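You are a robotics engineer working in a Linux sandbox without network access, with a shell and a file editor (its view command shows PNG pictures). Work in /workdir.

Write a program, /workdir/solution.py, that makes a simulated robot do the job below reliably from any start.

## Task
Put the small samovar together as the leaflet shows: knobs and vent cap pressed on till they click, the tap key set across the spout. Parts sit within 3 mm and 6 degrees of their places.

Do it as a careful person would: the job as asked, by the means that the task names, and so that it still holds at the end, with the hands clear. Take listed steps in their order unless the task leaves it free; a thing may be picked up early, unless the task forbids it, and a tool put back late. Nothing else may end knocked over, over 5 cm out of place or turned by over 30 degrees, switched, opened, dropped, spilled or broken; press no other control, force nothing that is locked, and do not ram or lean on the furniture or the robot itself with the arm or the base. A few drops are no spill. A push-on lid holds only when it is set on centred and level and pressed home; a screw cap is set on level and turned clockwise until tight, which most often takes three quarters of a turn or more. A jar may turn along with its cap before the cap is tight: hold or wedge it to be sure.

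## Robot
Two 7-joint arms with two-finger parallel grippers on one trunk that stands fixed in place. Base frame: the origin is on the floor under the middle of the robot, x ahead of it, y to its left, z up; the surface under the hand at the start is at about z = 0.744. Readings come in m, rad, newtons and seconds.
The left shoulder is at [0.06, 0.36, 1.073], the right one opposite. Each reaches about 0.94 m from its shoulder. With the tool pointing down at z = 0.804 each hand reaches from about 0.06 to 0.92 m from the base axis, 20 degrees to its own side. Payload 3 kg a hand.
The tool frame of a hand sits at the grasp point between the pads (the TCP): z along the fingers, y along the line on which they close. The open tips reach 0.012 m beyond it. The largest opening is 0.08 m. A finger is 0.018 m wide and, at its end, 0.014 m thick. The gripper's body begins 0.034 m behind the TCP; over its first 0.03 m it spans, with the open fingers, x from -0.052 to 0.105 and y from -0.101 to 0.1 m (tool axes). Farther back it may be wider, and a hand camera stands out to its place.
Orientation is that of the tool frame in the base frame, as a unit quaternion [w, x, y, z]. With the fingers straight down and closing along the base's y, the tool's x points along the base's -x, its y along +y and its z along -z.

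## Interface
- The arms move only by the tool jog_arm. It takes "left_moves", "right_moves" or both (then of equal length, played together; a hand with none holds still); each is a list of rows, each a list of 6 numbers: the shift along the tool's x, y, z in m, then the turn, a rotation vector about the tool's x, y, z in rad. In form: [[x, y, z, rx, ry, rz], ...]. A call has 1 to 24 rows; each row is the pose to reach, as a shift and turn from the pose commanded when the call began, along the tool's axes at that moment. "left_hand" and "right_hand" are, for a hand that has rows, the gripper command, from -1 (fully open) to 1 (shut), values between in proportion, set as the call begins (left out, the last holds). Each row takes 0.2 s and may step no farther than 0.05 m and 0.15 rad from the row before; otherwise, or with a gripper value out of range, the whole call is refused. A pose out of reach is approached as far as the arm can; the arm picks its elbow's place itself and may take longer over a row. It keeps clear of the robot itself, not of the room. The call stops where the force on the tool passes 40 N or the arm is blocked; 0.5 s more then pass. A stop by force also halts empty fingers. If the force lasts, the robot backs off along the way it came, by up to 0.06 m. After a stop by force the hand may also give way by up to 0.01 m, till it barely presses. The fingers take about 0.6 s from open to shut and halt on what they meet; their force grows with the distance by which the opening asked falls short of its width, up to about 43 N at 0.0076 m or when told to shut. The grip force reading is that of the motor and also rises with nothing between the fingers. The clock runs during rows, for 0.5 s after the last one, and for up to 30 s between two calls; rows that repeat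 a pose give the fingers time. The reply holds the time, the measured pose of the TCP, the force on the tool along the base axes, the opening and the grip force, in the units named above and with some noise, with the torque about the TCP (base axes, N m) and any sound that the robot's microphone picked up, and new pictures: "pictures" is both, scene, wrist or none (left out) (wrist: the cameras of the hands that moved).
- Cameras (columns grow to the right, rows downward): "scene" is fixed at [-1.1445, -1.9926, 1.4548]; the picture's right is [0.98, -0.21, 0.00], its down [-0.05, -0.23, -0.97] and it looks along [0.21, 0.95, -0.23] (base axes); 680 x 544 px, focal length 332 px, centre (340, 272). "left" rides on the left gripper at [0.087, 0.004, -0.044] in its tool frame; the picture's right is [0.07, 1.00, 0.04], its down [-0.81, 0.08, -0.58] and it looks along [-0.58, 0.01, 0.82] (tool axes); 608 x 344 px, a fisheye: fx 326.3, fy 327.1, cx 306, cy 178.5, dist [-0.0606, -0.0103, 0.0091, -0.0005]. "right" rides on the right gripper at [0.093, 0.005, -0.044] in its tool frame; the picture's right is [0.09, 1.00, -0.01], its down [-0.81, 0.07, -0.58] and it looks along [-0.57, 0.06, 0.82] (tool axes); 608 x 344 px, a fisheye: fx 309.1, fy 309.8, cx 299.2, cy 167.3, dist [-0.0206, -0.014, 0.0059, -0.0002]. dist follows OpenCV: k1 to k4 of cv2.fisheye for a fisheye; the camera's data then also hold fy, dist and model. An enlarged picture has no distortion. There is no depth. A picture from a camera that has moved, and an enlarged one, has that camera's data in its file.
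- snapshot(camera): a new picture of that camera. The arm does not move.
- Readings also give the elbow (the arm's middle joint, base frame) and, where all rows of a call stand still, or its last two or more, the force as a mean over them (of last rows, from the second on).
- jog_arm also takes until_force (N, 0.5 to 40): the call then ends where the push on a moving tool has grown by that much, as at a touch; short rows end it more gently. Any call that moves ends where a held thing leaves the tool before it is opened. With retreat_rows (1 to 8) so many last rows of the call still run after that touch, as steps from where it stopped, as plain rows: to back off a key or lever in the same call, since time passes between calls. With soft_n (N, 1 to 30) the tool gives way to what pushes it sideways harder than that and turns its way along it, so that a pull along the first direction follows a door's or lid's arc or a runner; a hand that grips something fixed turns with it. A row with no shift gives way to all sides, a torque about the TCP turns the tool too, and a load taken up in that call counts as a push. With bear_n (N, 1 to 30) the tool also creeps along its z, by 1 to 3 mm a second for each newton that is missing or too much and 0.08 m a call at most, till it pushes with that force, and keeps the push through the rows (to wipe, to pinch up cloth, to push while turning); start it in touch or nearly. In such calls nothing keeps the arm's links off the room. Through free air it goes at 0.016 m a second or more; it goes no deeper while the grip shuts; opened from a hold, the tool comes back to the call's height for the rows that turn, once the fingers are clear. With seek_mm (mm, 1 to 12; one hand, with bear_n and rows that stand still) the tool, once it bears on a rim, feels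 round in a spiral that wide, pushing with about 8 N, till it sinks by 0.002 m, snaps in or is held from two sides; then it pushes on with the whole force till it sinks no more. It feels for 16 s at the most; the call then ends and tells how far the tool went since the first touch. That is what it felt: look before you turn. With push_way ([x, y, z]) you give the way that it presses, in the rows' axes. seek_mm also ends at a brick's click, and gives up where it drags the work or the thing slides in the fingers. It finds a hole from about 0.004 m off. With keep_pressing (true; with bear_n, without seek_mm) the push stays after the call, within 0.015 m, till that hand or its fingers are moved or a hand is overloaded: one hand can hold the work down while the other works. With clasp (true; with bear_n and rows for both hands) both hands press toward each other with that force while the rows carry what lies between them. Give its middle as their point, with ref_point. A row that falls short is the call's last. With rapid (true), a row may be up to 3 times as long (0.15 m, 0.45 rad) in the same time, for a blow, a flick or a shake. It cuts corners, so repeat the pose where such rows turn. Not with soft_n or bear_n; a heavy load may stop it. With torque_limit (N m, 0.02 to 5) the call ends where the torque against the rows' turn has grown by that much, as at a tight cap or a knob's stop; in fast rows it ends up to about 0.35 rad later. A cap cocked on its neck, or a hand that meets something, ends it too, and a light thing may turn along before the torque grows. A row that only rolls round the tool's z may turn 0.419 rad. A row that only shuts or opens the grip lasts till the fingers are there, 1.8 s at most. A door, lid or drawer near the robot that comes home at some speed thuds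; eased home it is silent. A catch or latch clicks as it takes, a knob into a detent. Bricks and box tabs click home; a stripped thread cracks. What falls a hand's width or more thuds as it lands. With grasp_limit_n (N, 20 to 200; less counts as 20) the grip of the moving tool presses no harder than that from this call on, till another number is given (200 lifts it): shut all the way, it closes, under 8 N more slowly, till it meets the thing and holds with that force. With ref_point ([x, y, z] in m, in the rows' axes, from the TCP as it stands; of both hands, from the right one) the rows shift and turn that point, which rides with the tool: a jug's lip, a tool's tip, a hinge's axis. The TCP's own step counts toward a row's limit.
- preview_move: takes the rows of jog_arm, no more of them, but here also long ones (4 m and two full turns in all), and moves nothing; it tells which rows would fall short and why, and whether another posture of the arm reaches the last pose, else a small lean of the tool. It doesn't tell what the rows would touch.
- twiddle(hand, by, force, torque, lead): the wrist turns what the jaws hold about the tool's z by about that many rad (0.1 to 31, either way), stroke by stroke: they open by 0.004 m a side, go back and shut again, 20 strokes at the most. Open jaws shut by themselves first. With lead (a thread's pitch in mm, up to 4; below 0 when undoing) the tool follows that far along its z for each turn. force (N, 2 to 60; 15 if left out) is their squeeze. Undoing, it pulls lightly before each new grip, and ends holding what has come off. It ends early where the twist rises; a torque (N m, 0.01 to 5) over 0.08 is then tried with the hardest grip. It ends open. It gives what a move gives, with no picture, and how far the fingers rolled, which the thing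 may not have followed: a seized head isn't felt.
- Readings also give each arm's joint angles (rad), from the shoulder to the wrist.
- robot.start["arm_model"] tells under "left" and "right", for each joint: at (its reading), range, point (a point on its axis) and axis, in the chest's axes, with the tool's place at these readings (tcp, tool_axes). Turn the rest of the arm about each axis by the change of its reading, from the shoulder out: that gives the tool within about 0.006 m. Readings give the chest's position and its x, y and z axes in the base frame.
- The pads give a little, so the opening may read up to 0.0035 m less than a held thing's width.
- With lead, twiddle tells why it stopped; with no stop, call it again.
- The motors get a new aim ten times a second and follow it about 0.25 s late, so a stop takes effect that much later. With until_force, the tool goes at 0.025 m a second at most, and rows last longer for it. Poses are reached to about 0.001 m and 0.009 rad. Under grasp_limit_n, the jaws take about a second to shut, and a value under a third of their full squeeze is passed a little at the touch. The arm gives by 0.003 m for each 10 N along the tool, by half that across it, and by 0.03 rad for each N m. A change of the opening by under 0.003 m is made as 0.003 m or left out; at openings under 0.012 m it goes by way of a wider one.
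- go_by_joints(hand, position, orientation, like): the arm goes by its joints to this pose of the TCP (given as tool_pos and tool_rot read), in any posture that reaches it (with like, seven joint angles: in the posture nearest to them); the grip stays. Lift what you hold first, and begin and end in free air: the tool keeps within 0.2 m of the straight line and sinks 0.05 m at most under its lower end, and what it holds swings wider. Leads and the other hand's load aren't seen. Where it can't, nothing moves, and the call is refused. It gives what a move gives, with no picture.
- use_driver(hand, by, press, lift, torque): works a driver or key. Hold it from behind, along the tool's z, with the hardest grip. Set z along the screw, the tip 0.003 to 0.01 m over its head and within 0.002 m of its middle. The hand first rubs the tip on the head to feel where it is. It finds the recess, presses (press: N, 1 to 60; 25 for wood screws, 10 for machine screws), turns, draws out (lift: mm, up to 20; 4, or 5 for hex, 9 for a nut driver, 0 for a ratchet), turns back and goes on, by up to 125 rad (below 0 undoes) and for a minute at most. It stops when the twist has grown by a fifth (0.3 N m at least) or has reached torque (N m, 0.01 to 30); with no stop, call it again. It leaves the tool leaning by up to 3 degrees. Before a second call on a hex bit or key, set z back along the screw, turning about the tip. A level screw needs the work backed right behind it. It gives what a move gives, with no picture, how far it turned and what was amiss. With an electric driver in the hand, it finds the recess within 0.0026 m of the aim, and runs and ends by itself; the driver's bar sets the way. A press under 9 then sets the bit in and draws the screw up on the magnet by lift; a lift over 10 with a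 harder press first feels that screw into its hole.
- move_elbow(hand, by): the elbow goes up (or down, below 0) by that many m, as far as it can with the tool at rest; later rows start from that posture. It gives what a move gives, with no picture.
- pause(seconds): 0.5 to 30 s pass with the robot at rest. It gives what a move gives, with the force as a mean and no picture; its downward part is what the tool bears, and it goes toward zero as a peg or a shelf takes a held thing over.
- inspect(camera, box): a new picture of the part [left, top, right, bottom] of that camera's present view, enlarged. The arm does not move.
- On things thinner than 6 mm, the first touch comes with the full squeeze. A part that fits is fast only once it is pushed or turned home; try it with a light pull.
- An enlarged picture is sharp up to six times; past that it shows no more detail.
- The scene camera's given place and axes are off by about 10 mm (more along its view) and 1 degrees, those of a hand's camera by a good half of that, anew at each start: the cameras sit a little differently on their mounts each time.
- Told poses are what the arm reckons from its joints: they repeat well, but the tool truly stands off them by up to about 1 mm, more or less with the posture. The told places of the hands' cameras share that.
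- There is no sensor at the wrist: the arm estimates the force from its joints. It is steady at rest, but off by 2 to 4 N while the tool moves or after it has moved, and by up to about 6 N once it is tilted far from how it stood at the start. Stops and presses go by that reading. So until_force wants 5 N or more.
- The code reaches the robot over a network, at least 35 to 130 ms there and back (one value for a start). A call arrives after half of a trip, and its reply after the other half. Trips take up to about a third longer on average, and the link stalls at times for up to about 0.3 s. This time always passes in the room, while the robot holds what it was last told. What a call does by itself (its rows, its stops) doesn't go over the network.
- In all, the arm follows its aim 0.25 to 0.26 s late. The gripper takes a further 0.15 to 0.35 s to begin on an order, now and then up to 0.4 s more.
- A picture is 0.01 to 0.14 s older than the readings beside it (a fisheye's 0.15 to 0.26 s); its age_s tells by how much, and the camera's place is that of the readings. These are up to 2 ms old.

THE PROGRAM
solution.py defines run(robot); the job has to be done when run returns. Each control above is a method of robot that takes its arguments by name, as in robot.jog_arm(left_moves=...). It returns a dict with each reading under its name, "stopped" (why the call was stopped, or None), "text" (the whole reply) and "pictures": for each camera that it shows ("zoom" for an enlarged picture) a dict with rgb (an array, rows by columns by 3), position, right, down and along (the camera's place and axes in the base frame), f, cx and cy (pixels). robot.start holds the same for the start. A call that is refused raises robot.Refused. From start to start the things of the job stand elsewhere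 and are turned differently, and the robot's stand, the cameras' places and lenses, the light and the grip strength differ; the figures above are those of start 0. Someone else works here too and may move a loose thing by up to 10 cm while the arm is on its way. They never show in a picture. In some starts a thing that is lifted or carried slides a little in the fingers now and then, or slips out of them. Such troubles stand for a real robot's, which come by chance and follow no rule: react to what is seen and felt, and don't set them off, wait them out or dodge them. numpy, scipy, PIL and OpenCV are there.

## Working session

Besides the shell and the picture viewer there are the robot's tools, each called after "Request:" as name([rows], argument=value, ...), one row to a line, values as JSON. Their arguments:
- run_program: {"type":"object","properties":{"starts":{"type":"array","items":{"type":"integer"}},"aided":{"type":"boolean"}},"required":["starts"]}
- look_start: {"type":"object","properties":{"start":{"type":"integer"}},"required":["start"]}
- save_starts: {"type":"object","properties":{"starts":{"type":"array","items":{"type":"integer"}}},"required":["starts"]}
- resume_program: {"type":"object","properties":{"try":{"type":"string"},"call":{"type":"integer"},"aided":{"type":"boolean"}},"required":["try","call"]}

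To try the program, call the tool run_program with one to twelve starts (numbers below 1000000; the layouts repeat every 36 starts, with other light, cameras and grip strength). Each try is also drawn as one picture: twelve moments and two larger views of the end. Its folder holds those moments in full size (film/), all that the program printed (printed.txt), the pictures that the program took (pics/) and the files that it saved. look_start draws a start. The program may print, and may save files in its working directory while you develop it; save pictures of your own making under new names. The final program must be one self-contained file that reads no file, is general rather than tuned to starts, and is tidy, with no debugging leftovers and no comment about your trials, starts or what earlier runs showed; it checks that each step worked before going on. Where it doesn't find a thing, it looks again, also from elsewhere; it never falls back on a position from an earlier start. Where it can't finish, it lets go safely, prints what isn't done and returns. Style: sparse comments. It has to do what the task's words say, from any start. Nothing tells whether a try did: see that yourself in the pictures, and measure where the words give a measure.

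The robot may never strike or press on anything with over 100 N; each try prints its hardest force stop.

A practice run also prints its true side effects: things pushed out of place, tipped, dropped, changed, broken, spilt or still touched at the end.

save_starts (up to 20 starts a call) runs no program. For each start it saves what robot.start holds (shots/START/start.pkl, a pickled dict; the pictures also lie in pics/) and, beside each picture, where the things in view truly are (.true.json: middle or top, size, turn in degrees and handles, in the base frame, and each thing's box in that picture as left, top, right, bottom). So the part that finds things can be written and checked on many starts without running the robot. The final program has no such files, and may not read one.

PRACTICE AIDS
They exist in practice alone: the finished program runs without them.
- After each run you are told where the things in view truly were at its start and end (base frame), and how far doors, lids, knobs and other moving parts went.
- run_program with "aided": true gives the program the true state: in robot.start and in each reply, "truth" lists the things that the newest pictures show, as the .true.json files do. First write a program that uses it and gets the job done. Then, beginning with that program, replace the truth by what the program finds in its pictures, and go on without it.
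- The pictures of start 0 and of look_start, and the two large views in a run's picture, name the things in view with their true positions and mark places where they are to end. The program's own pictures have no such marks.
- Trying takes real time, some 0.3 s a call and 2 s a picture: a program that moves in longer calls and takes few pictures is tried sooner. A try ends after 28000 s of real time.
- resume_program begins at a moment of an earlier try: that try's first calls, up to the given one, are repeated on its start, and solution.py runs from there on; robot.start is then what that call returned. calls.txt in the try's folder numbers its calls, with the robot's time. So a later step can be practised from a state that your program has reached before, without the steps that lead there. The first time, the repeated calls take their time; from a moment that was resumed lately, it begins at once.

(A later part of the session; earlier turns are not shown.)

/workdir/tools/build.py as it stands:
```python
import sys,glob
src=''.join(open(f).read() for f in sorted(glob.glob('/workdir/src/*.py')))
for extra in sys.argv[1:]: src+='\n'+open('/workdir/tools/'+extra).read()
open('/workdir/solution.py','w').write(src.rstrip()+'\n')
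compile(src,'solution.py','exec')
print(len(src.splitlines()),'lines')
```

View /workdir/view/m1.png

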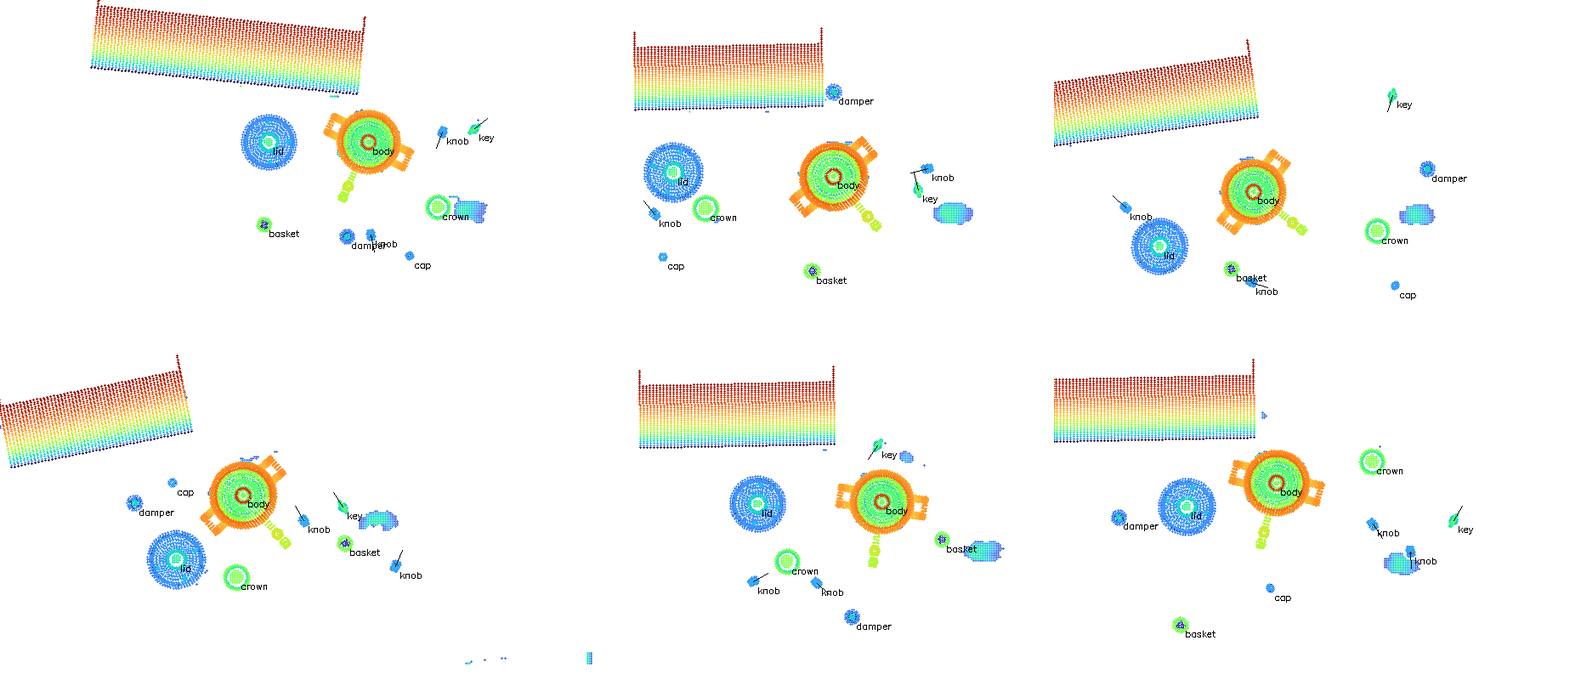

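```bash
cd /workdir && python tools/build.py x_debug.py
```

```text
1584 lines
```

Request:
run_program(starts=[1], aided=true)

```text
start 1: the program ran to its end; ended at 36 s after 22 calls; force stops 0; side effects: none; picture: runs/011_start1/film.png
truly, at the start (base frame, m): trefoil tap key middle [0.633, -0.156, 0.777], turned 146.0 degrees; charcoal basket middle [0.481, 0.071, 0.781], turned -19.0 degrees; samovar lid ring middle [0.636, 0.422, 0.764], turned -124.0 degrees; chimney damper middle [0.493, 0.327, 0.762], turned 98.0 degrees; pierced crown middle [0.755, -0.313, 0.781], turned -123.0 degrees; black lid knob middle [0.747, -0.124, 0.759], turned -164.0 degrees; black lid knob middle [0.514, -0.173, 0.759], turned 102.0 degrees; copper vent cap middle [0.716, 0.262, 0.757], turned 27.0 degrees; samovar body middle [0.72, 0.04, 0.861], turned -55.0 degrees
truly, at the end (base frame, m): trefoil tap key middle [0.633, -0.156, 0.777], turned 146.0 degrees; charcoal basket middle [0.481, 0.071, 0.781], turned -19.0 degrees; samovar lid ring middle [0.636, 0.422, 0.764], turned -124.0 degrees; chimney damper middle [0.493, 0.327, 0.762], turned 98.0 degrees; pierced crown middle [0.755, -0.313, 0.781], turned -123.0 degrees; black lid knob middle [0.747, -0.124, 0.759], turned -164.0 degrees; black lid knob middle [0.514, -0.173, 0.759], turned 102.0 degrees; copper vent cap middle [0.716, 0.262, 0.757], turned 27.0 degrees
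CRASH TypeError: 'float' object is not subscriptable
```

```bash
cd /workdir && cut -c1-230 runs/011_start1/log.txt | grep -v identify | head -90
```

```text
[1 3s]     jog_arm left {} [0.3295, 0.5604, 1.1197] F [0.4, -2.1, -1.2] w 0.0799 left joints allow a turn about the tool's z of: [4.014, -3.665]
[2 7s]     jog_arm right {} [0.3304, -0.5599, 1.1202] F [0.0, -1.5, 0.1] w 0.0799 right joints allow a turn about the tool's z of: [3.665, -4.014]
[3 9s]     jog_arm left {} [0.3795, 0.2496, 1.1502] F [0.4, -0.6, -0.7] w 0.0799 left joints allow a turn about the tool's z of: [5.061, -2.793]
[6 13s]     jog_arm left {} [0.6602, 0.1202, 1.1497] F [0.1, -2.6, 0.5] w 0.0799 left joints allow a turn about the tool's z of: [3.84, -2.094]
[9 17s]     jog_arm left {} [0.6797, 0.5001, 1.1503] F [0.8, -2.2, 1.7] w 0.0799 left joints allow a turn about the tool's z of: [1.92, -3.84]
[12 23s]     jog_arm left {} [0.3298, 0.5604, 1.1197] F [-0.2, -0.4, -0.1] w 0.0799 left joints allow a turn about the tool's z of: [4.014, -3.665]
[13 24s]     jog_arm left {} [0.33, 0.5601, 1.1201] F [-0.6, -0.9, 0.2] w 0.0799 left joints allow a turn about the tool's z of: [4.014, -3.665]
[14 27s]     jog_arm right {} [0.3797, -0.2501, 1.1505] F [-0.1, -1.5, -0.2] w 0.0799 right joints allow a turn about the tool's z of: [2.793, -5.061]
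[17 30s]     jog_arm right {} [0.6596, -0.1197, 1.1499] F [-0.2, -1.0, 1.4] w 0.0799 right joints allow a turn about the tool's z of: [1.92, -3.84]
[20 35s]     jog_arm right {} [0.6795, -0.5002, 1.1503] F [0.9, -0.6, 1.2] w 0.0799 right joints allow a turn about the tool's z of: [3.84, -1.92]
[22 36s] Traceback (most recent call last):
  File "solution.py", line 1582, in run
    try:_run(_R(robot))
        ~~~~^^^^^^^^^^^
  File "solution.py", line 1528, in run
    Job(robot).assemble()
    ~~~~~~~~~~~~~~~~~~~^^
  File "solution.py", line 1321, in assemble
    self.take_stock(self.measure_body(0.0))
                    ~~~~~~~~~~~~~~~~~^^^^^
  File "solution.py", line 1091, in measure_body
    if self.go(arm, arm.sight(self.body.middle, azimuth, pitch, distance + 0.04 * ease), 40 * MM):
       ~~~~~~~^^^^^^^^^^^^^^^^^^^^^^^^^^^^^^^^^^^^^^^^^^^^^^^^^^^^^^^^^^^^^^^^^^^^^^^^^^^^^^^^^^^
  File "solution.py", line 1014, in go
    route = self.route(arm, arm.goal, arm.q, poses, arm.width, self.obstacles(arm.load), load, margin,
                       SWINGS if len(poses) > 1 else (0,))
  File "solution.py", line 991, in route
    onward = np.tile(stroke(*poses), (len(ways), 1, 1, 1))
                     ~~~~~~^^^^^^^^
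  File "solution.py", line 953, in stroke
    return np.array([poses[0]] + [between(A, B, k / 5) for A, B in zip(poses, poses[1:]) for k in range(1, 6)])
                                  ~~~~~~~^^^^^^^^^^^^^
  File "solution.py", line 102, in between
    w = rotvec(A[:3, :3].T @ B[:3, :3])
                             ~^^^^^^^^
TypeError: 'float' object is not subscriptable
```

```bash
cd /workdir && ls && wc -l src/* tools/* 2>/dev/null; cat src/a_head.py src/b_lathe.py src/c_kit.py
```

```text
pics
runs
shots
solution.py
src
start0
tools
view
    114 src/a_head.py
     96 src/b_lathe.py
    101 src/c_kit.py
    298 src/d_vision.py
    135 src/f_kin.py
    113 src/g_arm.py
    335 src/h_room.py
    120 src/i_plan.py
    216 src/j_job.py
    314 tools/P0.pkl
    475 tools/P1.pkl
     63 tools/base0.py
      6 tools/build.py
     17 tools/e_stock.py
     24 tools/exp.py
     63 tools/fitgeo.py
     48 tools/geo.py
     90 tools/lathe_old.py
     36 tools/lib.py
     12 tools/mkstates.py
     13 tools/montage.py
      0 tools/states
     29 tools/t1.py
     15 tools/t10.py
      7 tools/t11.py
     37 tools/t12.py
      6 tools/t2.py
     37 tools/t3.py
     24 tools/t4.py
     19 tools/t5.py
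     29 tools/t6.py
     10 tools/t7.py
     21 tools/t8.py
     10 tools/t9.py
     55 tools/x_debug.py
      9 tools/x_stock.py
     19 tools/x_survey.py
   3016 total
"""Assembles the small samovar with two arms, guided by the hand cameras and by touch."""
import copy
import itertools
from collections import namedtuple

import cv2
import numpy as np
from scipy import ndimage
from scipy.optimize import least_squares
from scipy.spatial import cKDTree
from scipy.spatial.transform import Rotation

MM = 1e-3
DEG = np.pi / 180
UP = np.array([0.0, 0.0, 1.0])
DOWN = np.diag([-1.0, 1.0, -1.0])
STRAIGHT_ELBOW = 0.62
WIDEST = 80 * MM
TABLE_GUESS = 0.74
TABLE_AREA = (0.32, 1.08), (-0.66, 0.66)
WORK_AREA = (0.38, 0.88), (-0.5, 0.5)
CELL = 4 * MM
ON_TABLE = (20, 20, 0.01, 0.01, 0.01, 20)


class Failed(Exception):
    """A step could not be done."""


class Lost(Failed):
    """Something is not where it was."""


# ---------------------------------------------------------------- geometry

def rot(v):
    return cv2.Rodrigues(np.asarray(v, float))[0]


def rot_x(a):
    return rot([a, 0, 0])


def rot_y(a):
    return rot([0, a, 0])


def rot_z(a):
    return rot([0, 0, a])


def rotvec(R):
    return Rotation.from_matrix(R).as_rotvec()


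def frame(p=(0, 0, 0), R=None):
    T = np.eye(4)
    T[:3, 3] = p
    if R is not None:
        T[:3, :3] = R
    return T


def inv(T):
    return frame(-T[:3, :3].T @ T[:3, 3], T[:3, :3].T)


def carry(T, X):
    return np.asarray(X, float) @ T[:3, :3].T + T[:3, 3]


def shifted(T, d):
    return frame(T[:3, 3] + d, T[:3, :3])


def norm(v):
    return np.linalg.norm(v, axis=-1)


def unit(v):
    return v / (norm(v)[..., None] + 1e-12)


def wrap(a):
    return (a + np.pi) % (2 * np.pi) - np.pi


def heading(v):
    return np.arctan2(v[1], v[0])


def angle(a, b):
    return np.arccos(np.clip(unit(a) @ unit(b), -1, 1))


def turn_onto(a, b):
    """The least rotation that takes direction a to direction b."""
    return rot(unit(np.cross(a, b)) * angle(a, b))


def between(A, B, t):
    w = rotvec(A[:3, :3].T @ B[:3, :3])
    return frame(A[:3, 3] + t * (B[:3, 3] - A[:3, 3]), A[:3, :3] @ rot(t * w))


def apart(A, B):
    return norm(A[:3, 3] - B[:3, 3]), norm(rotvec(A[:3, :3].T @ B[:3, :3]))


def grid(xs, ys, step, z):
    x, y = np.meshgrid(np.arange(*xs, step), np.arange(*ys, step), indexing="ij")
    return np.stack([x, y, np.full_like(x, z)], -1)


# ---------------------------------------------------------------- shapes

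class Lathe:
    """A solid of revolution. The profile runs anticlockwise in (radius, height), in mm."""

    def __init__(self, profile, at=(0, 0, 0), R=None, crease=35):
        p = np.array(profile, float) * MM
        self.T = frame(np.array(at) * MM, R)
        self.Ti = inv(self.T)
        self.a, self.b = p, np.roll(p, -1, 0)
        d = unit(self.b - self.a)
        self.n = np.c_[d[:, 1], -d[:, 0]]
        before = np.roll(d, 1, 0)
        self.convex = before[:, 0] * d[:, 1] - before[:, 1] * d[:, 0] > 0
        self.sharp = (before * d).sum(1) < np.cos(crease * DEG)
        self.face = self.a[:, 0] + self.b[:, 0] > 0

    def edges(self, eye, step):
        """Points, tangents and an outline flag for the edges that face the eye."""
        e = carry(self.Ti, eye)
        rho, phi = np.hypot(e[0], e[1]), heading(e)
        amp = self.n[:, 0] * rho
        off = self.n[:, 1] * (e[2] - self.a[:, 1]) - self.n[:, 0] * self.a[:, 0]
        count = np.ceil(2 * np.pi * self.a[:, 0] / step).astype(int)
        i, t = spread(count)
        t = 2 * np.pi * t
        here = amp[i] * np.cos(t) + off[i] > 0
        before = amp[i - 1] * np.cos(t) + off[i - 1] > 0
        outline = (here != before) & self.convex[i]
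        keep = outline | (here & before & self.sharp[i])
        i, t, outline = i[keep], t[keep] + phi, outline[keep]
        rings = revolve(self.a[i], t)
        along_rings = np.c_[-np.sin(t), np.cos(t), 0 * t]

        grazed = self.face & (np.abs(off) < np.abs(amp))
        i, u = spread(np.round(norm(self.b - self.a) / step + 0.2).astype(int) * grazed)
        t = np.arccos(-off[i] / amp[i])
        i, u, t = np.r_[i, i], np.r_[u, u], phi + np.r_[t, -t]
        d = self.b[i] - self.a[i]
        flanks = revolve(self.a[i] + u[:, None] * d, t)
        tangents = np.r_[along_rings, revolve(unit(d), t)] @ self.T[:3, :3].T
        return carry(self.T, np.r_[rings, flanks]), tangents, np.r_[outline, np.ones(len(t), bool)]

    def hides(self, X, eye, skip=0.5 * MM):
        """Whether the solid lies between each point and the eye."""
        X = carry(self.Ti, X)
        D = unit(carry(self.Ti, eye) - X)
        n = self.n[self.face]
        a = self.a[self.face] - 0.02 * MM * n
        d = (self.b - self.a)[self.face]
        nr, nz = np.where(np.abs(n[:, 0]) < 1e-3, 1e-3, n[:, 0]), n[:, 1]
        r0 = a[:, 0] - nz / nr * (X[:, 2:] - a[:, 1])
        r1 = -nz / nr * D[:, 2:]
        A = (D[:, :2] ** 2).sum(1)[:, None] - r1 ** 2 + 1e-15
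        B = (X[:, :2] * D[:, :2]).sum(1)[:, None] - r0 * r1
        disc = B ** 2 - A * ((X[:, :2] ** 2).sum(1)[:, None] - r0 ** 2)
        root = np.sqrt(np.maximum(disc, 0))
        hit = np.zeros(len(X), bool)
        for t in ((-B - root) / A, (-B + root) / A):
            u = ((r0 + r1 * t - a[:, 0]) * d[:, 0] + (X[:, 2:] + D[:, 2:] * t - a[:, 1]) * d[:, 1])
            hit |= ((disc > 0) & (t > skip) & (u >= 0) & (u <= (d ** 2).sum(1))).any(1)
        return hit

    def surface(self, step):
        i, u = spread(np.floor(norm(self.b - self.a) / step).astype(int) * self.face)
        rz = np.r_[self.a, self.a[i] + u[:, None] * (self.b - self.a)[i]]
        i, t = spread(np.ceil(2 * np.pi * rz[:, 0] / step + 4).astype(int))
        return carry(self.T, revolve(rz[i], 2 * np.pi * t))

    def rings(self, n=20):
        t = np.arange(n) * 2 * np.pi / n
        X = revolve(np.repeat(self.a, n, 0), np.tile(t, len(self.a)))
        return carry(self.T, X).reshape(len(self.a), n, 3)


def spread(count):
    """For each index, so many evenly spaced fractions of one."""
    i = np.repeat(np.arange(len(count)), count)
    k = np.arange(len(i)) - np.repeat(np.cumsum(count) - count, count)
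    return i, (k + 0.5) / count[i]


def revolve(rz, t):
    return np.c_[rz[:, 0] * np.cos(t), rz[:, 0] * np.sin(t), rz[:, 1]]


def rod(radius, length, at, R=None):
    h = length / 2
    return Lathe([(0, -h), (radius, -h), (radius, h), (0, h)], at, R)


def hoop(radius, wire, at):
    t = (np.arange(10) + 0.25) * np.pi / 5
    return Lathe(np.c_[radius + wire * np.cos(t), wire * np.sin(t)], at, rot_y(np.pi / 2), crease=90)


class Shape:
    """A part made of lathes, with its origin in the middle of its foot and z along its axis."""

    def __init__(self, lathes, scale):
        self.lathes, self.scale = lathes, scale
        self.rings = [lathe.rings() * scale for lathe in lathes]
        self.corners = np.concatenate(self.rings).reshape(-1, 3)
        self.height = self.corners[:, 2].max()
        self.middle = np.array([0, 0, self.height / 2])
        self.radius = norm(self.corners - self.middle).max()
        self.cloud = scale * np.concatenate([lathe.surface(7 * MM) for lathe in lathes])

    def edges(self, eye, step):
        found = [lathe.edges(eye / self.scale, step / self.scale) for lathe in self.lathes]
        X, tangents, outline = map(np.concatenate, zip(*found))
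        return X * self.scale, tangents, outline

    def hides(self, X, eye):
        hidden = np.zeros(len(X), bool)
        for lathe in self.lathes:
            hidden[~hidden] = lathe.hides(X[~hidden] / self.scale, eye / self.scale)
        return hidden

    def lying(self, spot, yaw, tilt):
        """The pose with its middle over a spot on a level surface."""
        R = rot_z(yaw) @ rot_y(tilt)
        return frame(spot - np.r_[(R @ self.middle)[:2], (self.corners @ R[2]).min()], R)


# In mm: the height of the grip and of the lowest fingertip over the part's foot, the width there and
# how far the part slides onto its seat. rests: the tilts at which it can lie, in degrees.
Part = namedtuple("Part", "grip floor width travel rests")
PARTS = {
    "key": Part(35, 24, 32.8, 22, (0, 80, 103)),
    "basket": Part(57, 52, 33.9, 50, (0, 85.5, 180)),
    "lid": Part(26, 19.5, 44.0, 47, (0,)),
    "knob": Part(13, 2.5, 17.9, 9, (90, 0, 180)),
    "cap": Part(7, 2.5, 16.9, 8, (0, 90, 180)),
    "damper": Part(18, 13, 13.0, 7, (0, 141)),
    "crown": Part(55, 44, 57.9, 63, (0, 86.2, 180)),
}
STEPS = ("key", "basket", "lid", "knob", "knob", "cap", "damper", "crown")
KEYED = {"key": 2, "lid": 1}
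CLICKS = ("knob", "cap")
# What each part goes on, and where its foot then is in that one's frame, in mm.
SEATS = {
    "key": ("body", [(118, 0, 76)]),
    "basket": ("body", [(0, 0, 168.1)]),
    "lid": ("body", [(0, 0, 172.1)]),
    "knob": ("lid", [(0, 47, 13), (0, -47, 13)]),
    "cap": ("lid", [(47, 0, 13)]),
    "damper": ("basket", [(0, 0, 55)]),
    "crown": ("lid", [(0, 0, 13)]),
}


def make_kit(scale):
    """The parts' shapes. The body's x points along the spout, the lid's toward the vent."""
    level = rot_y(np.pi / 2)
    pin = [(0, 13), (2.72, 13), (2.72, 20), (1.8, 22), (0, 22)]
    kit = {
        "body": [
            Lathe([(0, 50), (33, 50), (61, 66.3), (70.2, 79.1), (75.9, 104.4), (75.9, 144.9),
                   (73.2, 160.5), (70.4, 165.7), (63.3, 171.8), (64, 178.1), (63, 178.1),
                   (62, 171.8), (72, 154), (72, 103), (51, 61), (17, 53), (17, 217),
                   (16.5, 218.1), (15.7, 218.1), (15.7, 61), (0, 61)], crease=55),
            Lathe([(0, 66), (6.1, 66), (10.5, 72), (10.5, 95), (11.5, 98), (7.15, 98),
                   (6.15, 97), (6.15, 72), (0, 72)], (118, 0, 0), crease=40),
            rod(5.3, 50, (0, 102, 152), level), rod(5.3, 50, (0, -102, 152), level),
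            rod(5.8, 44, (88, 0, 82), level)],
        "key": [
            Lathe([(0, 0), (4, 0), (5.48, 2), (5.48, 22), (8.96, 22), (8.96, 25), (4, 28),
                   (0, 28)], crease=40),
            hoop(6.4, 2.5, (0, 7.5, 36)), hoop(6.4, 2.5, (0, -7.5, 36)), hoop(6.4, 2.5, (0, 0, 46))],
        "basket": [
            Lathe([(0, 0), (11.5, 0), (13.3, 3), (13.3, 50), (16.96, 50), (16.96, 62), (13.95, 62),
                   (12.2, 60), (12.2, 2), (0, 2)])],
        "lid": [
            Lathe([(19, 11), (56, 7), (57.5, 0), (58.5, 0), (59.7, 1.5), (59.7, 6), (66, 6), (66, 9),
                   (57.8, 13), (22, 13), (22, 28), (21, 29), (18, 29), (18, 12)]),
            Lathe(pin, (0, 47, 0)), Lathe(pin, (0, -47, 0)),
            Lathe([(0, 13), (4.47, 13), (4.47, 19), (3.3, 21), (0, 21)], (47, 0, 0))],
        "knob": [
            Lathe([(0, 10), (3.35, 10), (3.35, 1), (4.35, 0), (6.96, 0), (6.96, 4), (8.93, 7),
                   (8.93, 18), (5.96, 22), (0, 22)], crease=40)],
        "cap": [
            Lathe([(0, 9), (5.1, 9), (5.1, 1), (6.1, 0), (8.46, 0), (8.46, 12), (5.5, 14.5), (0, 15)],
                  crease=40)],
        "damper": [
            Lathe([(0, 0), (11.1, 0), (12.3, 1.5), (12.3, 7), (16.96, 7), (16.96, 9), (6.5, 12),
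                   (6.5, 22), (4, 25), (0, 25)], crease=45)],
        "crown": [
            Lathe([(23.3, 0), (25.8, 0), (25.8, 13), (24.5, 15), (24.5, 39), (28.95, 47.5),
                   (28.95, 62), (27.9, 62), (27.9, 47.5), (23.3, 39.3)], crease=45)],
    }
    kit["trim"] = [rod(61, 16, (0, 0, 8)), rod(38, 34, (0, 0, 33)), rod(8, 30, (140, 0, 80), level),
                   rod(10, 42, (146, 0, 62))] + [
        rod(7, 46, (x, 88 * y, 134), rot_x(-y * 38 * DEG)) for x in (-20, 20) for y in (-1, 1)]
    return {name: Shape(lathes, scale) for name, lathes in kit.items()}
```

```bash
cd /workdir && cat src/d_vision.py
```

```text
# ---------------------------------------------------------------- vision

class Camera:
    """How a hand camera truly sits against its told place."""

    def __init__(self):
        self.error = np.eye(4)


class View:
    """One picture with its camera model."""

    def __init__(self, picture, camera):
        u, _, v = np.linalg.svd(np.c_[picture["right"], picture["down"], picture["along"]])
        self.told = frame(picture["position"], u @ v)
        self.camera = camera
        self.rgb = np.asarray(picture["rgb"], np.uint8)
        self.size = np.array(self.rgb.shape[1::-1])
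        self.f = np.array([picture["f"], picture.get("fy", picture["f"])])
        self.centre = np.array([picture["cx"], picture["cy"]])
        self.dist = picture["dist"] if picture.get("model") == "fisheye" else None
        self.tone = cv2.GaussianBlur(16 * np.sqrt(self.rgb.astype(np.float32) + 8), (0, 0), 0.8)
        self._gaps, self._bare, self._pull = None, None, {}

    @property
    def T(self):
        return self.told @ self.camera.error

    @property
    def eye(self):
        return self.T[:3, 3]

    def bend(self, t):
        return t * np.polyval(np.r_[self.dist[::-1], 1], t * t)

    def pixels(self, Y):
        """Pixels of points given in the camera's own frame."""
        if self.dist is None:
            return self.centre + self.f * Y[..., :2] / np.maximum(Y[..., 2:], 1e-3)
        r = norm(Y[..., :2])[..., None] + 1e-12
        t = np.minimum(np.arctan2(r, Y[..., 2:]), 1.5)
        return self.centre + self.f * self.bend(t) * Y[..., :2] / r

    def project(self, X):
        return self.pixels(carry(inv(self.T), X))

    def inside(self, uv, border=3):
        return ((uv >= border) & (uv <= self.size - 1 - border)).all(-1)

    def pixel_size(self, X):
        return norm(X - self.eye) / self.f[0]

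    def gaps(self):
        """Distance in pixels to the nearest edge, for each of eight edge directions."""
        if self._gaps is None:
            gx, gy = (cv2.Scharr(self.tone, cv2.CV_32F, a, 1 - a, scale=1 / 32) for a in (1, 0))
            xx, yy, xy = (gx * gx).sum(2), (gy * gy).sum(2), (gx * gy).sum(2)
            way = 0.5 * np.arctan2(2 * xy, xx - yy)
            size = 20 * np.sqrt((xx + yy + np.hypot(xx - yy, 2 * xy)) / 2)
            low = max(40.0, 3.5 * float(np.percentile(size, 25)))
            edge = cv2.Canny((size * np.cos(way)).astype(np.int16), (size * np.sin(way)).astype(np.int16),
                             low, 1.7 * low, L2gradient=True) > 0
            self._gaps = np.array([
                cv2.distanceTransform((~edge | (np.cos(2 * way - k * np.pi / 4) < 0.72)).astype(np.uint8),
                                      cv2.DIST_L2, 3) for k in range(8)])
        return self._gaps

    def pull(self, blur):
        """Nearness to an edge by direction, lessened where edges crowd."""
        if blur not in self._pull:
            near = np.exp(-0.5 * (np.minimum(self.gaps(), 6 * blur) / blur) ** 2)
            box = (int(12 * blur) | 1,) * 2
            self._pull = {blur: np.array([m - 0.6 * cv2.blur(m, box) for m in near])}
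        return self._pull[blur]

    def bare(self):
        """Where a whole picture shows the bare table top."""
        if self._bare is None:
            fine, broad = (norm(np.concatenate(np.gradient(tone, axis=(0, 1)), 2))
                           for tone in (self.tone, cv2.GaussianBlur(self.tone, (0, 0), 2.5)))
            sharp = cv2.GaussianBlur(fine - 1.15 * broad, (0, 0), 0.7) > max(1.3, 2.2 * np.percentile(fine, 25))
            labels, n = ndimage.label(ndimage.distance_transform_edt(~sharp) > 3.5)
            votes = np.bincount(self.sample(labels, self.project(grid(*WORK_AREA, 0.01, TABLE_GUESS)), 0).ravel(),
                                minlength=n + 1)
            votes[0] = 0
            tones = np.array([ndimage.mean(self.tone[..., c], labels, np.arange(n + 1)) for c in range(3)]).T
            main = tones[votes.argmax()]
            alike = (norm(unit(tones) - unit(main)) < 0.015) & (np.abs(norm(tones) / norm(main) - 1) < 0.15)
            core = ((np.bincount(labels.ravel()) > 5000) & (votes > 40) & alike)[labels]
            self._bare = ndimage.distance_transform_edt(~core) <= 3 if core.any() else core
        return self._bare

    def sample(self, image, uv, outside):
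        seen = self.inside(uv, 0)
        uv = np.where(seen[..., None], uv, 0).round().astype(int)
        return np.where(seen, image[uv[..., 1], uv[..., 0]], outside)

    def silhouette(self, shape, T):
        mask = np.zeros(self.rgb.shape[:2], np.uint8)
        for rings in shape.rings:
            uv = np.clip(self.project(carry(T, rings)), -4000, 4000).round().astype(np.int32)
            for a, b in zip(uv, uv[1:]):
                cv2.fillConvexPoly(mask, cv2.convexHull(np.r_[a, b]), 1)
        return mask


class Trace:
    """The edges of a posed shape that a view should show."""

    def __init__(self, shape, T, view, others=(), count=170):
        eye = carry(np.linalg.inv(T), view.eye)
        pixel = view.pixel_size(carry(T, shape.middle))
        step = max(min(shape.radius, 250 * pixel) * 2 * np.pi / count, pixel)
        X, tangents, outline = shape.edges(eye, step)
        keep = view.inside(view.project(carry(T, X)))
        keep[keep] = ~shape.hides(X[keep], eye)
        for other, pose in others:
            keep[keep] = ~other.hides(carry(inv(pose) @ T, X[keep]), carry(inv(pose), view.eye))
        self.view, self.X = view, X[keep]
        self.uv = view.project(carry(T, self.X))
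        along = unit(view.project(carry(T, self.X + 1e-4 * tangents[keep])) - self.uv)
        self.normal = np.c_[-along[:, 1], along[:, 0]]
        self.way = np.round(heading(self.normal.T) * 8 / np.pi).astype(int) % 8
        self.weight = np.where(outline[keep], 1.0, 0.5)
        self.tolerance = np.hypot(1.4, 0.12 * MM / pixel)

    def support(self):
        """The share of these edges that the picture has."""
        u, v = self.uv.round().astype(int).T
        near = np.exp(-0.5 * (self.view.gaps()[self.way, v, u] / self.tolerance) ** 2)
        return (near * self.weight).sum() / (self.weight.sum() + 5)

    def slide(self, shifts, blur):
        """How well the edges match at each of many pixel shifts."""
        uv = (self.uv.round().astype(int) + shifts.round().astype(int)[:, None])
        seen = self.view.inside(uv, 0)
        uv[~seen] = 0
        near = self.view.pull(blur)[self.way, uv[..., 1], uv[..., 0]] * seen
        return near @ self.weight / (self.weight.sum() + 5)

    def offsets(self, reach):
        """How far along its normal each point's edge lies, and how much it counts."""
        if not len(self.X):
            return np.zeros(0), np.zeros(0)
        k = np.arange(-reach - 1, reach + 1.01, 0.5)
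        line = self.uv[:, None] + self.normal[:, None] * k[:, None]
        side = (self.normal[:, ::-1] * [1.3, -1.3])[:, None]
        tone = sum(cv2.remap(self.view.tone, (line + s * side).astype(np.float32), None, cv2.INTER_LINEAR,
                             borderMode=cv2.BORDER_REPLICATE) for s in (-1, 0, 1)) / 3
        g = norm(tone[:, 2:] - tone[:, :-2])
        a, b, c, k = g[:, :-2], g[:, 1:-1], g[:, 2:], k[2:-2]
        merit = ((b >= c) & (b > a)) * b / (b + 12) * np.exp(-0.5 * (k / (0.7 * reach)) ** 2)
        best = np.arange(len(g)), merit.argmax(1)
        a, b, c = a[best], b[best], c[best]
        off = k[best[1]] + 0.25 * np.clip((a - c) / np.minimum(a - 2 * b + c, -1e-6), -1, 1)
        trust = (merit[best] > 0) * np.clip((b - 2) / 4, 0, 1)
        return off, self.weight * trust / (1 + (off / max(0.7, reach / 2.5)) ** 2) ** 2


def nudged(T, pivot, x, axes=np.eye(3)):
    """T shifted by x[:3] and turned by x[3:] about a point of its own, both along the given axes."""
    c = carry(T, pivot)
    R = rot(axes @ x[3:6])
    return frame(c - R @ c + axes @ x[:3], R) @ T


def adjust(shape, views, place, x, doubt, reaches, others=(), count=170):
    """Fits parameters x to the pictures' edges. place(x, k) is the shape's pose for view k."""
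    x = np.array(x, float)
    for reach in reaches:
        H, g = np.diag(doubt ** -2.0), -x / doubt ** 2
        for k, view in enumerate(views):
            trace = Trace(shape, place(x, k), view, others, count)
            off, weight = trace.offsets(reach)
            moved = np.array([carry(place(x + 1e-5 * e, k), trace.X) for e in np.eye(len(x))])
            J = ((view.project(moved) - trace.uv) * trace.normal).sum(2) / 1e-5
            weight = weight / max(2.0, reach / 2) ** 2
            H, g = H + (J * weight) @ J.T, g + J @ (weight * off)
        x += np.linalg.solve(H, g)
    return x


def disc_grid(radius, step):
    k = np.arange(-np.floor(radius / step), np.floor(radius / step) + 1) * step
    points = np.stack(np.meshgrid(k, k), -1).reshape(-1, 2)
    return points[norm(points) <= radius]


def scan(shape, guesses, views, radius, level, others=()):
    """Slides each guess about, level or across the view. Gives (score, guess, shift), best first."""
    middle = carry(guesses[0], shape.middle)
    pixel = min(view.pixel_size(middle) for view in views)
    blur = float(np.clip(np.round(max(shape.radius / 40, radius / 30) / pixel), 2, 6))
    across = unit(np.cross(middle - views[0].eye, views[0].T[:3, 1]))
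    plane = np.eye(3)[:2] if level else np.array([across, unit(np.cross(across, middle - views[0].eye))])
    shifts = disc_grid(radius, 1.2 * blur * pixel) @ plane
    found = []
    for T in guesses:
        middle = carry(T, shape.middle)
        score = np.mean([Trace(shape, T, view, others, 90).slide(
            view.project(middle + shifts) - view.project(middle), blur) for view in views], 0)
        found.append((score.max(), T, shifts[score.argmax()]))
    return sorted(found, key=lambda f: -f[0])


def locate(shape, guesses, views, radius, doubt, level=True, axes=np.eye(3), others=(), tries=3):
    """The pose near one of the guesses that fits the views best, and its support.

    doubt gives how far the truth may be from a guess along and about the axes, in mm and degrees.
    """
    doubt = np.array(doubt) * np.repeat([MM, DEG], 3)
    pixel = min(view.pixel_size(carry(guesses[0], shape.middle)) for view in views)
    widest = np.clip((1.5 * MM + shape.radius / 20) / pixel, 6, 30)
    reaches = np.r_[widest, widest, np.geomspace(widest, 2, 9), 2].round()
    fits = []
    for _, guess, shift in scan(shape, guesses, views, radius, level, others)[:tries]:
        def place(x, _=0):
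            return nudged(guess, shape.middle, x, axes)
        start = np.r_[shift @ axes, 0, 0, 0]
        T = place(adjust(shape, views, place, start, doubt, reaches, others))
        fits.append((T, np.mean([Trace(shape, T, view, others).support() for view in views])))
    return max(fits, key=lambda f: f[1])


def relief(views, table):
    """Cells of the table top, and how high what stands on each may be."""
    cells = grid(*TABLE_AREA, CELL, table)
    heights = np.zeros(cells.shape[:2])
    solid = np.ones(heights.shape, bool)
    for level in np.r_[5:70:5, 70:301:15] * MM:
        for view in views:
            solid[solid] = ~view.sample(view.bare(), view.project(cells[solid] + level * UP), False)
        heights[solid] = level
    return cells, heights


def on_bare(X, views):
    """The share of these points that lie before bare table in the pictures."""
    return np.mean([view.sample(view.bare(), view.project(X), False) for view in views])


def sighting(shape, T, view):
    """Where one picture alone puts a shape that is roughly at T."""
    ray = unit(carry(T, shape.middle) - view.eye)
    guesses = [shifted(T, d * MM * ray) for d in (0, -12, 12, -24, 24)]
    return locate(shape, guesses, [view], 30 * MM, (20, 20, 20, 0.5, 0.5, 3), level=False, tries=2)


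def calibrate(shape, T, views, reaches, sightings=()):
    """Fits an upright shape's place and size along with the cameras' seats. Gives its pose and scale."""
    cameras = list(dict.fromkeys(view.camera for view in views))

    def pose(x):
        return frame(T[:3, 3] + x[:3], rot_z(x[3]) @ T[:3, :3])

    def error(x, camera):
        e = x[5 + 6 * cameras.index(camera):][:6]
        return frame(e[:3], rot(e[3:]))

    def place(x, k):
        view = views[k]
        return view.T @ inv(view.told @ error(x, view.camera)) @ pose(x) @ np.diag([1 + x[4]] * 3 + [1])

    def misfit(x):
        X = shape.corners[::50]
        return np.concatenate([x / doubt] + [
            (view.project(carry(place(x, k), X)) - view.project(carry(seen, X))).ravel()
            * support ** 2 * view.pixel_size(T[:3, 3]) / MM
            for k, (view, (seen, support)) in enumerate(zip(views, sightings))])

    x = np.concatenate([np.zeros(5)] + [np.r_[c.error[:3, 3], rotvec(c.error[:3, :3])] for c in cameras])
    doubt = np.r_[0.03, 0.03, 0.02, 0.3, 0.05, np.tile([5 * MM, 5 * MM, 12 * MM] + [0.6 * DEG] * 3, len(cameras))]
    if sightings:
        x = least_squares(misfit, x, x_scale=doubt, loss="soft_l1").x
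    x = adjust(shape, views, place, x, doubt, reaches, count=240)
    for camera in cameras:
        camera.error = error(x, camera)
    return pose(x), shape.scale * (1 + x[4])


def find_body(views):
    """A first pose and scale of the body, from whole pictures."""
    cells, heights = relief(views, TABLE_GUESS)
    r = CELL * norm(np.mgrid[-30:31, -30:31].T)
    tall = cv2.filter2D((heights > 0.14) * 1.0, -1, (r < 0.03) / (r < 0.03).sum())
    alone = cv2.filter2D((heights < 0.07) * 1.0, -1, (r > 0.08) / (r > 0.08).sum())
    spot = cells.reshape(-1, 3)[(tall * alone).argmax()]
    lathes = make_kit(1.0)["body"].lathes
    trunks = [Shape(lathes[:1], scale) for scale in (0.92, 0.96, 1.0, 1.04, 1.08)]
    (_, T, shift), trunk = max(((scan(trunk, [frame(spot + z * UP) for z in (-0.01, 0, 0.01)], views, 0.05, True)[0],
                                 trunk) for trunk in trunks), key=lambda f: f[0][0])
    T, scale = calibrate(trunk, shifted(T, shift), views, (10, 10, 8, 8, 6, 6, 4, 4, 3, 3))
    trunk, fittings = Shape(lathes[:1], scale), Shape(lathes[1:], scale)
    turns = scan(fittings, [T @ frame(R=rot_z(a * DEG)) for a in range(0, 360, 4)], views, 0, True, [(trunk, T)])
    T = max(turns, key=lambda f: f[0] - on_bare(carry(f[1], fittings.cloud), views))[1]
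    return calibrate(Shape(lathes, scale), T, views, (6, 4, 4, 3, 3, 2))
```

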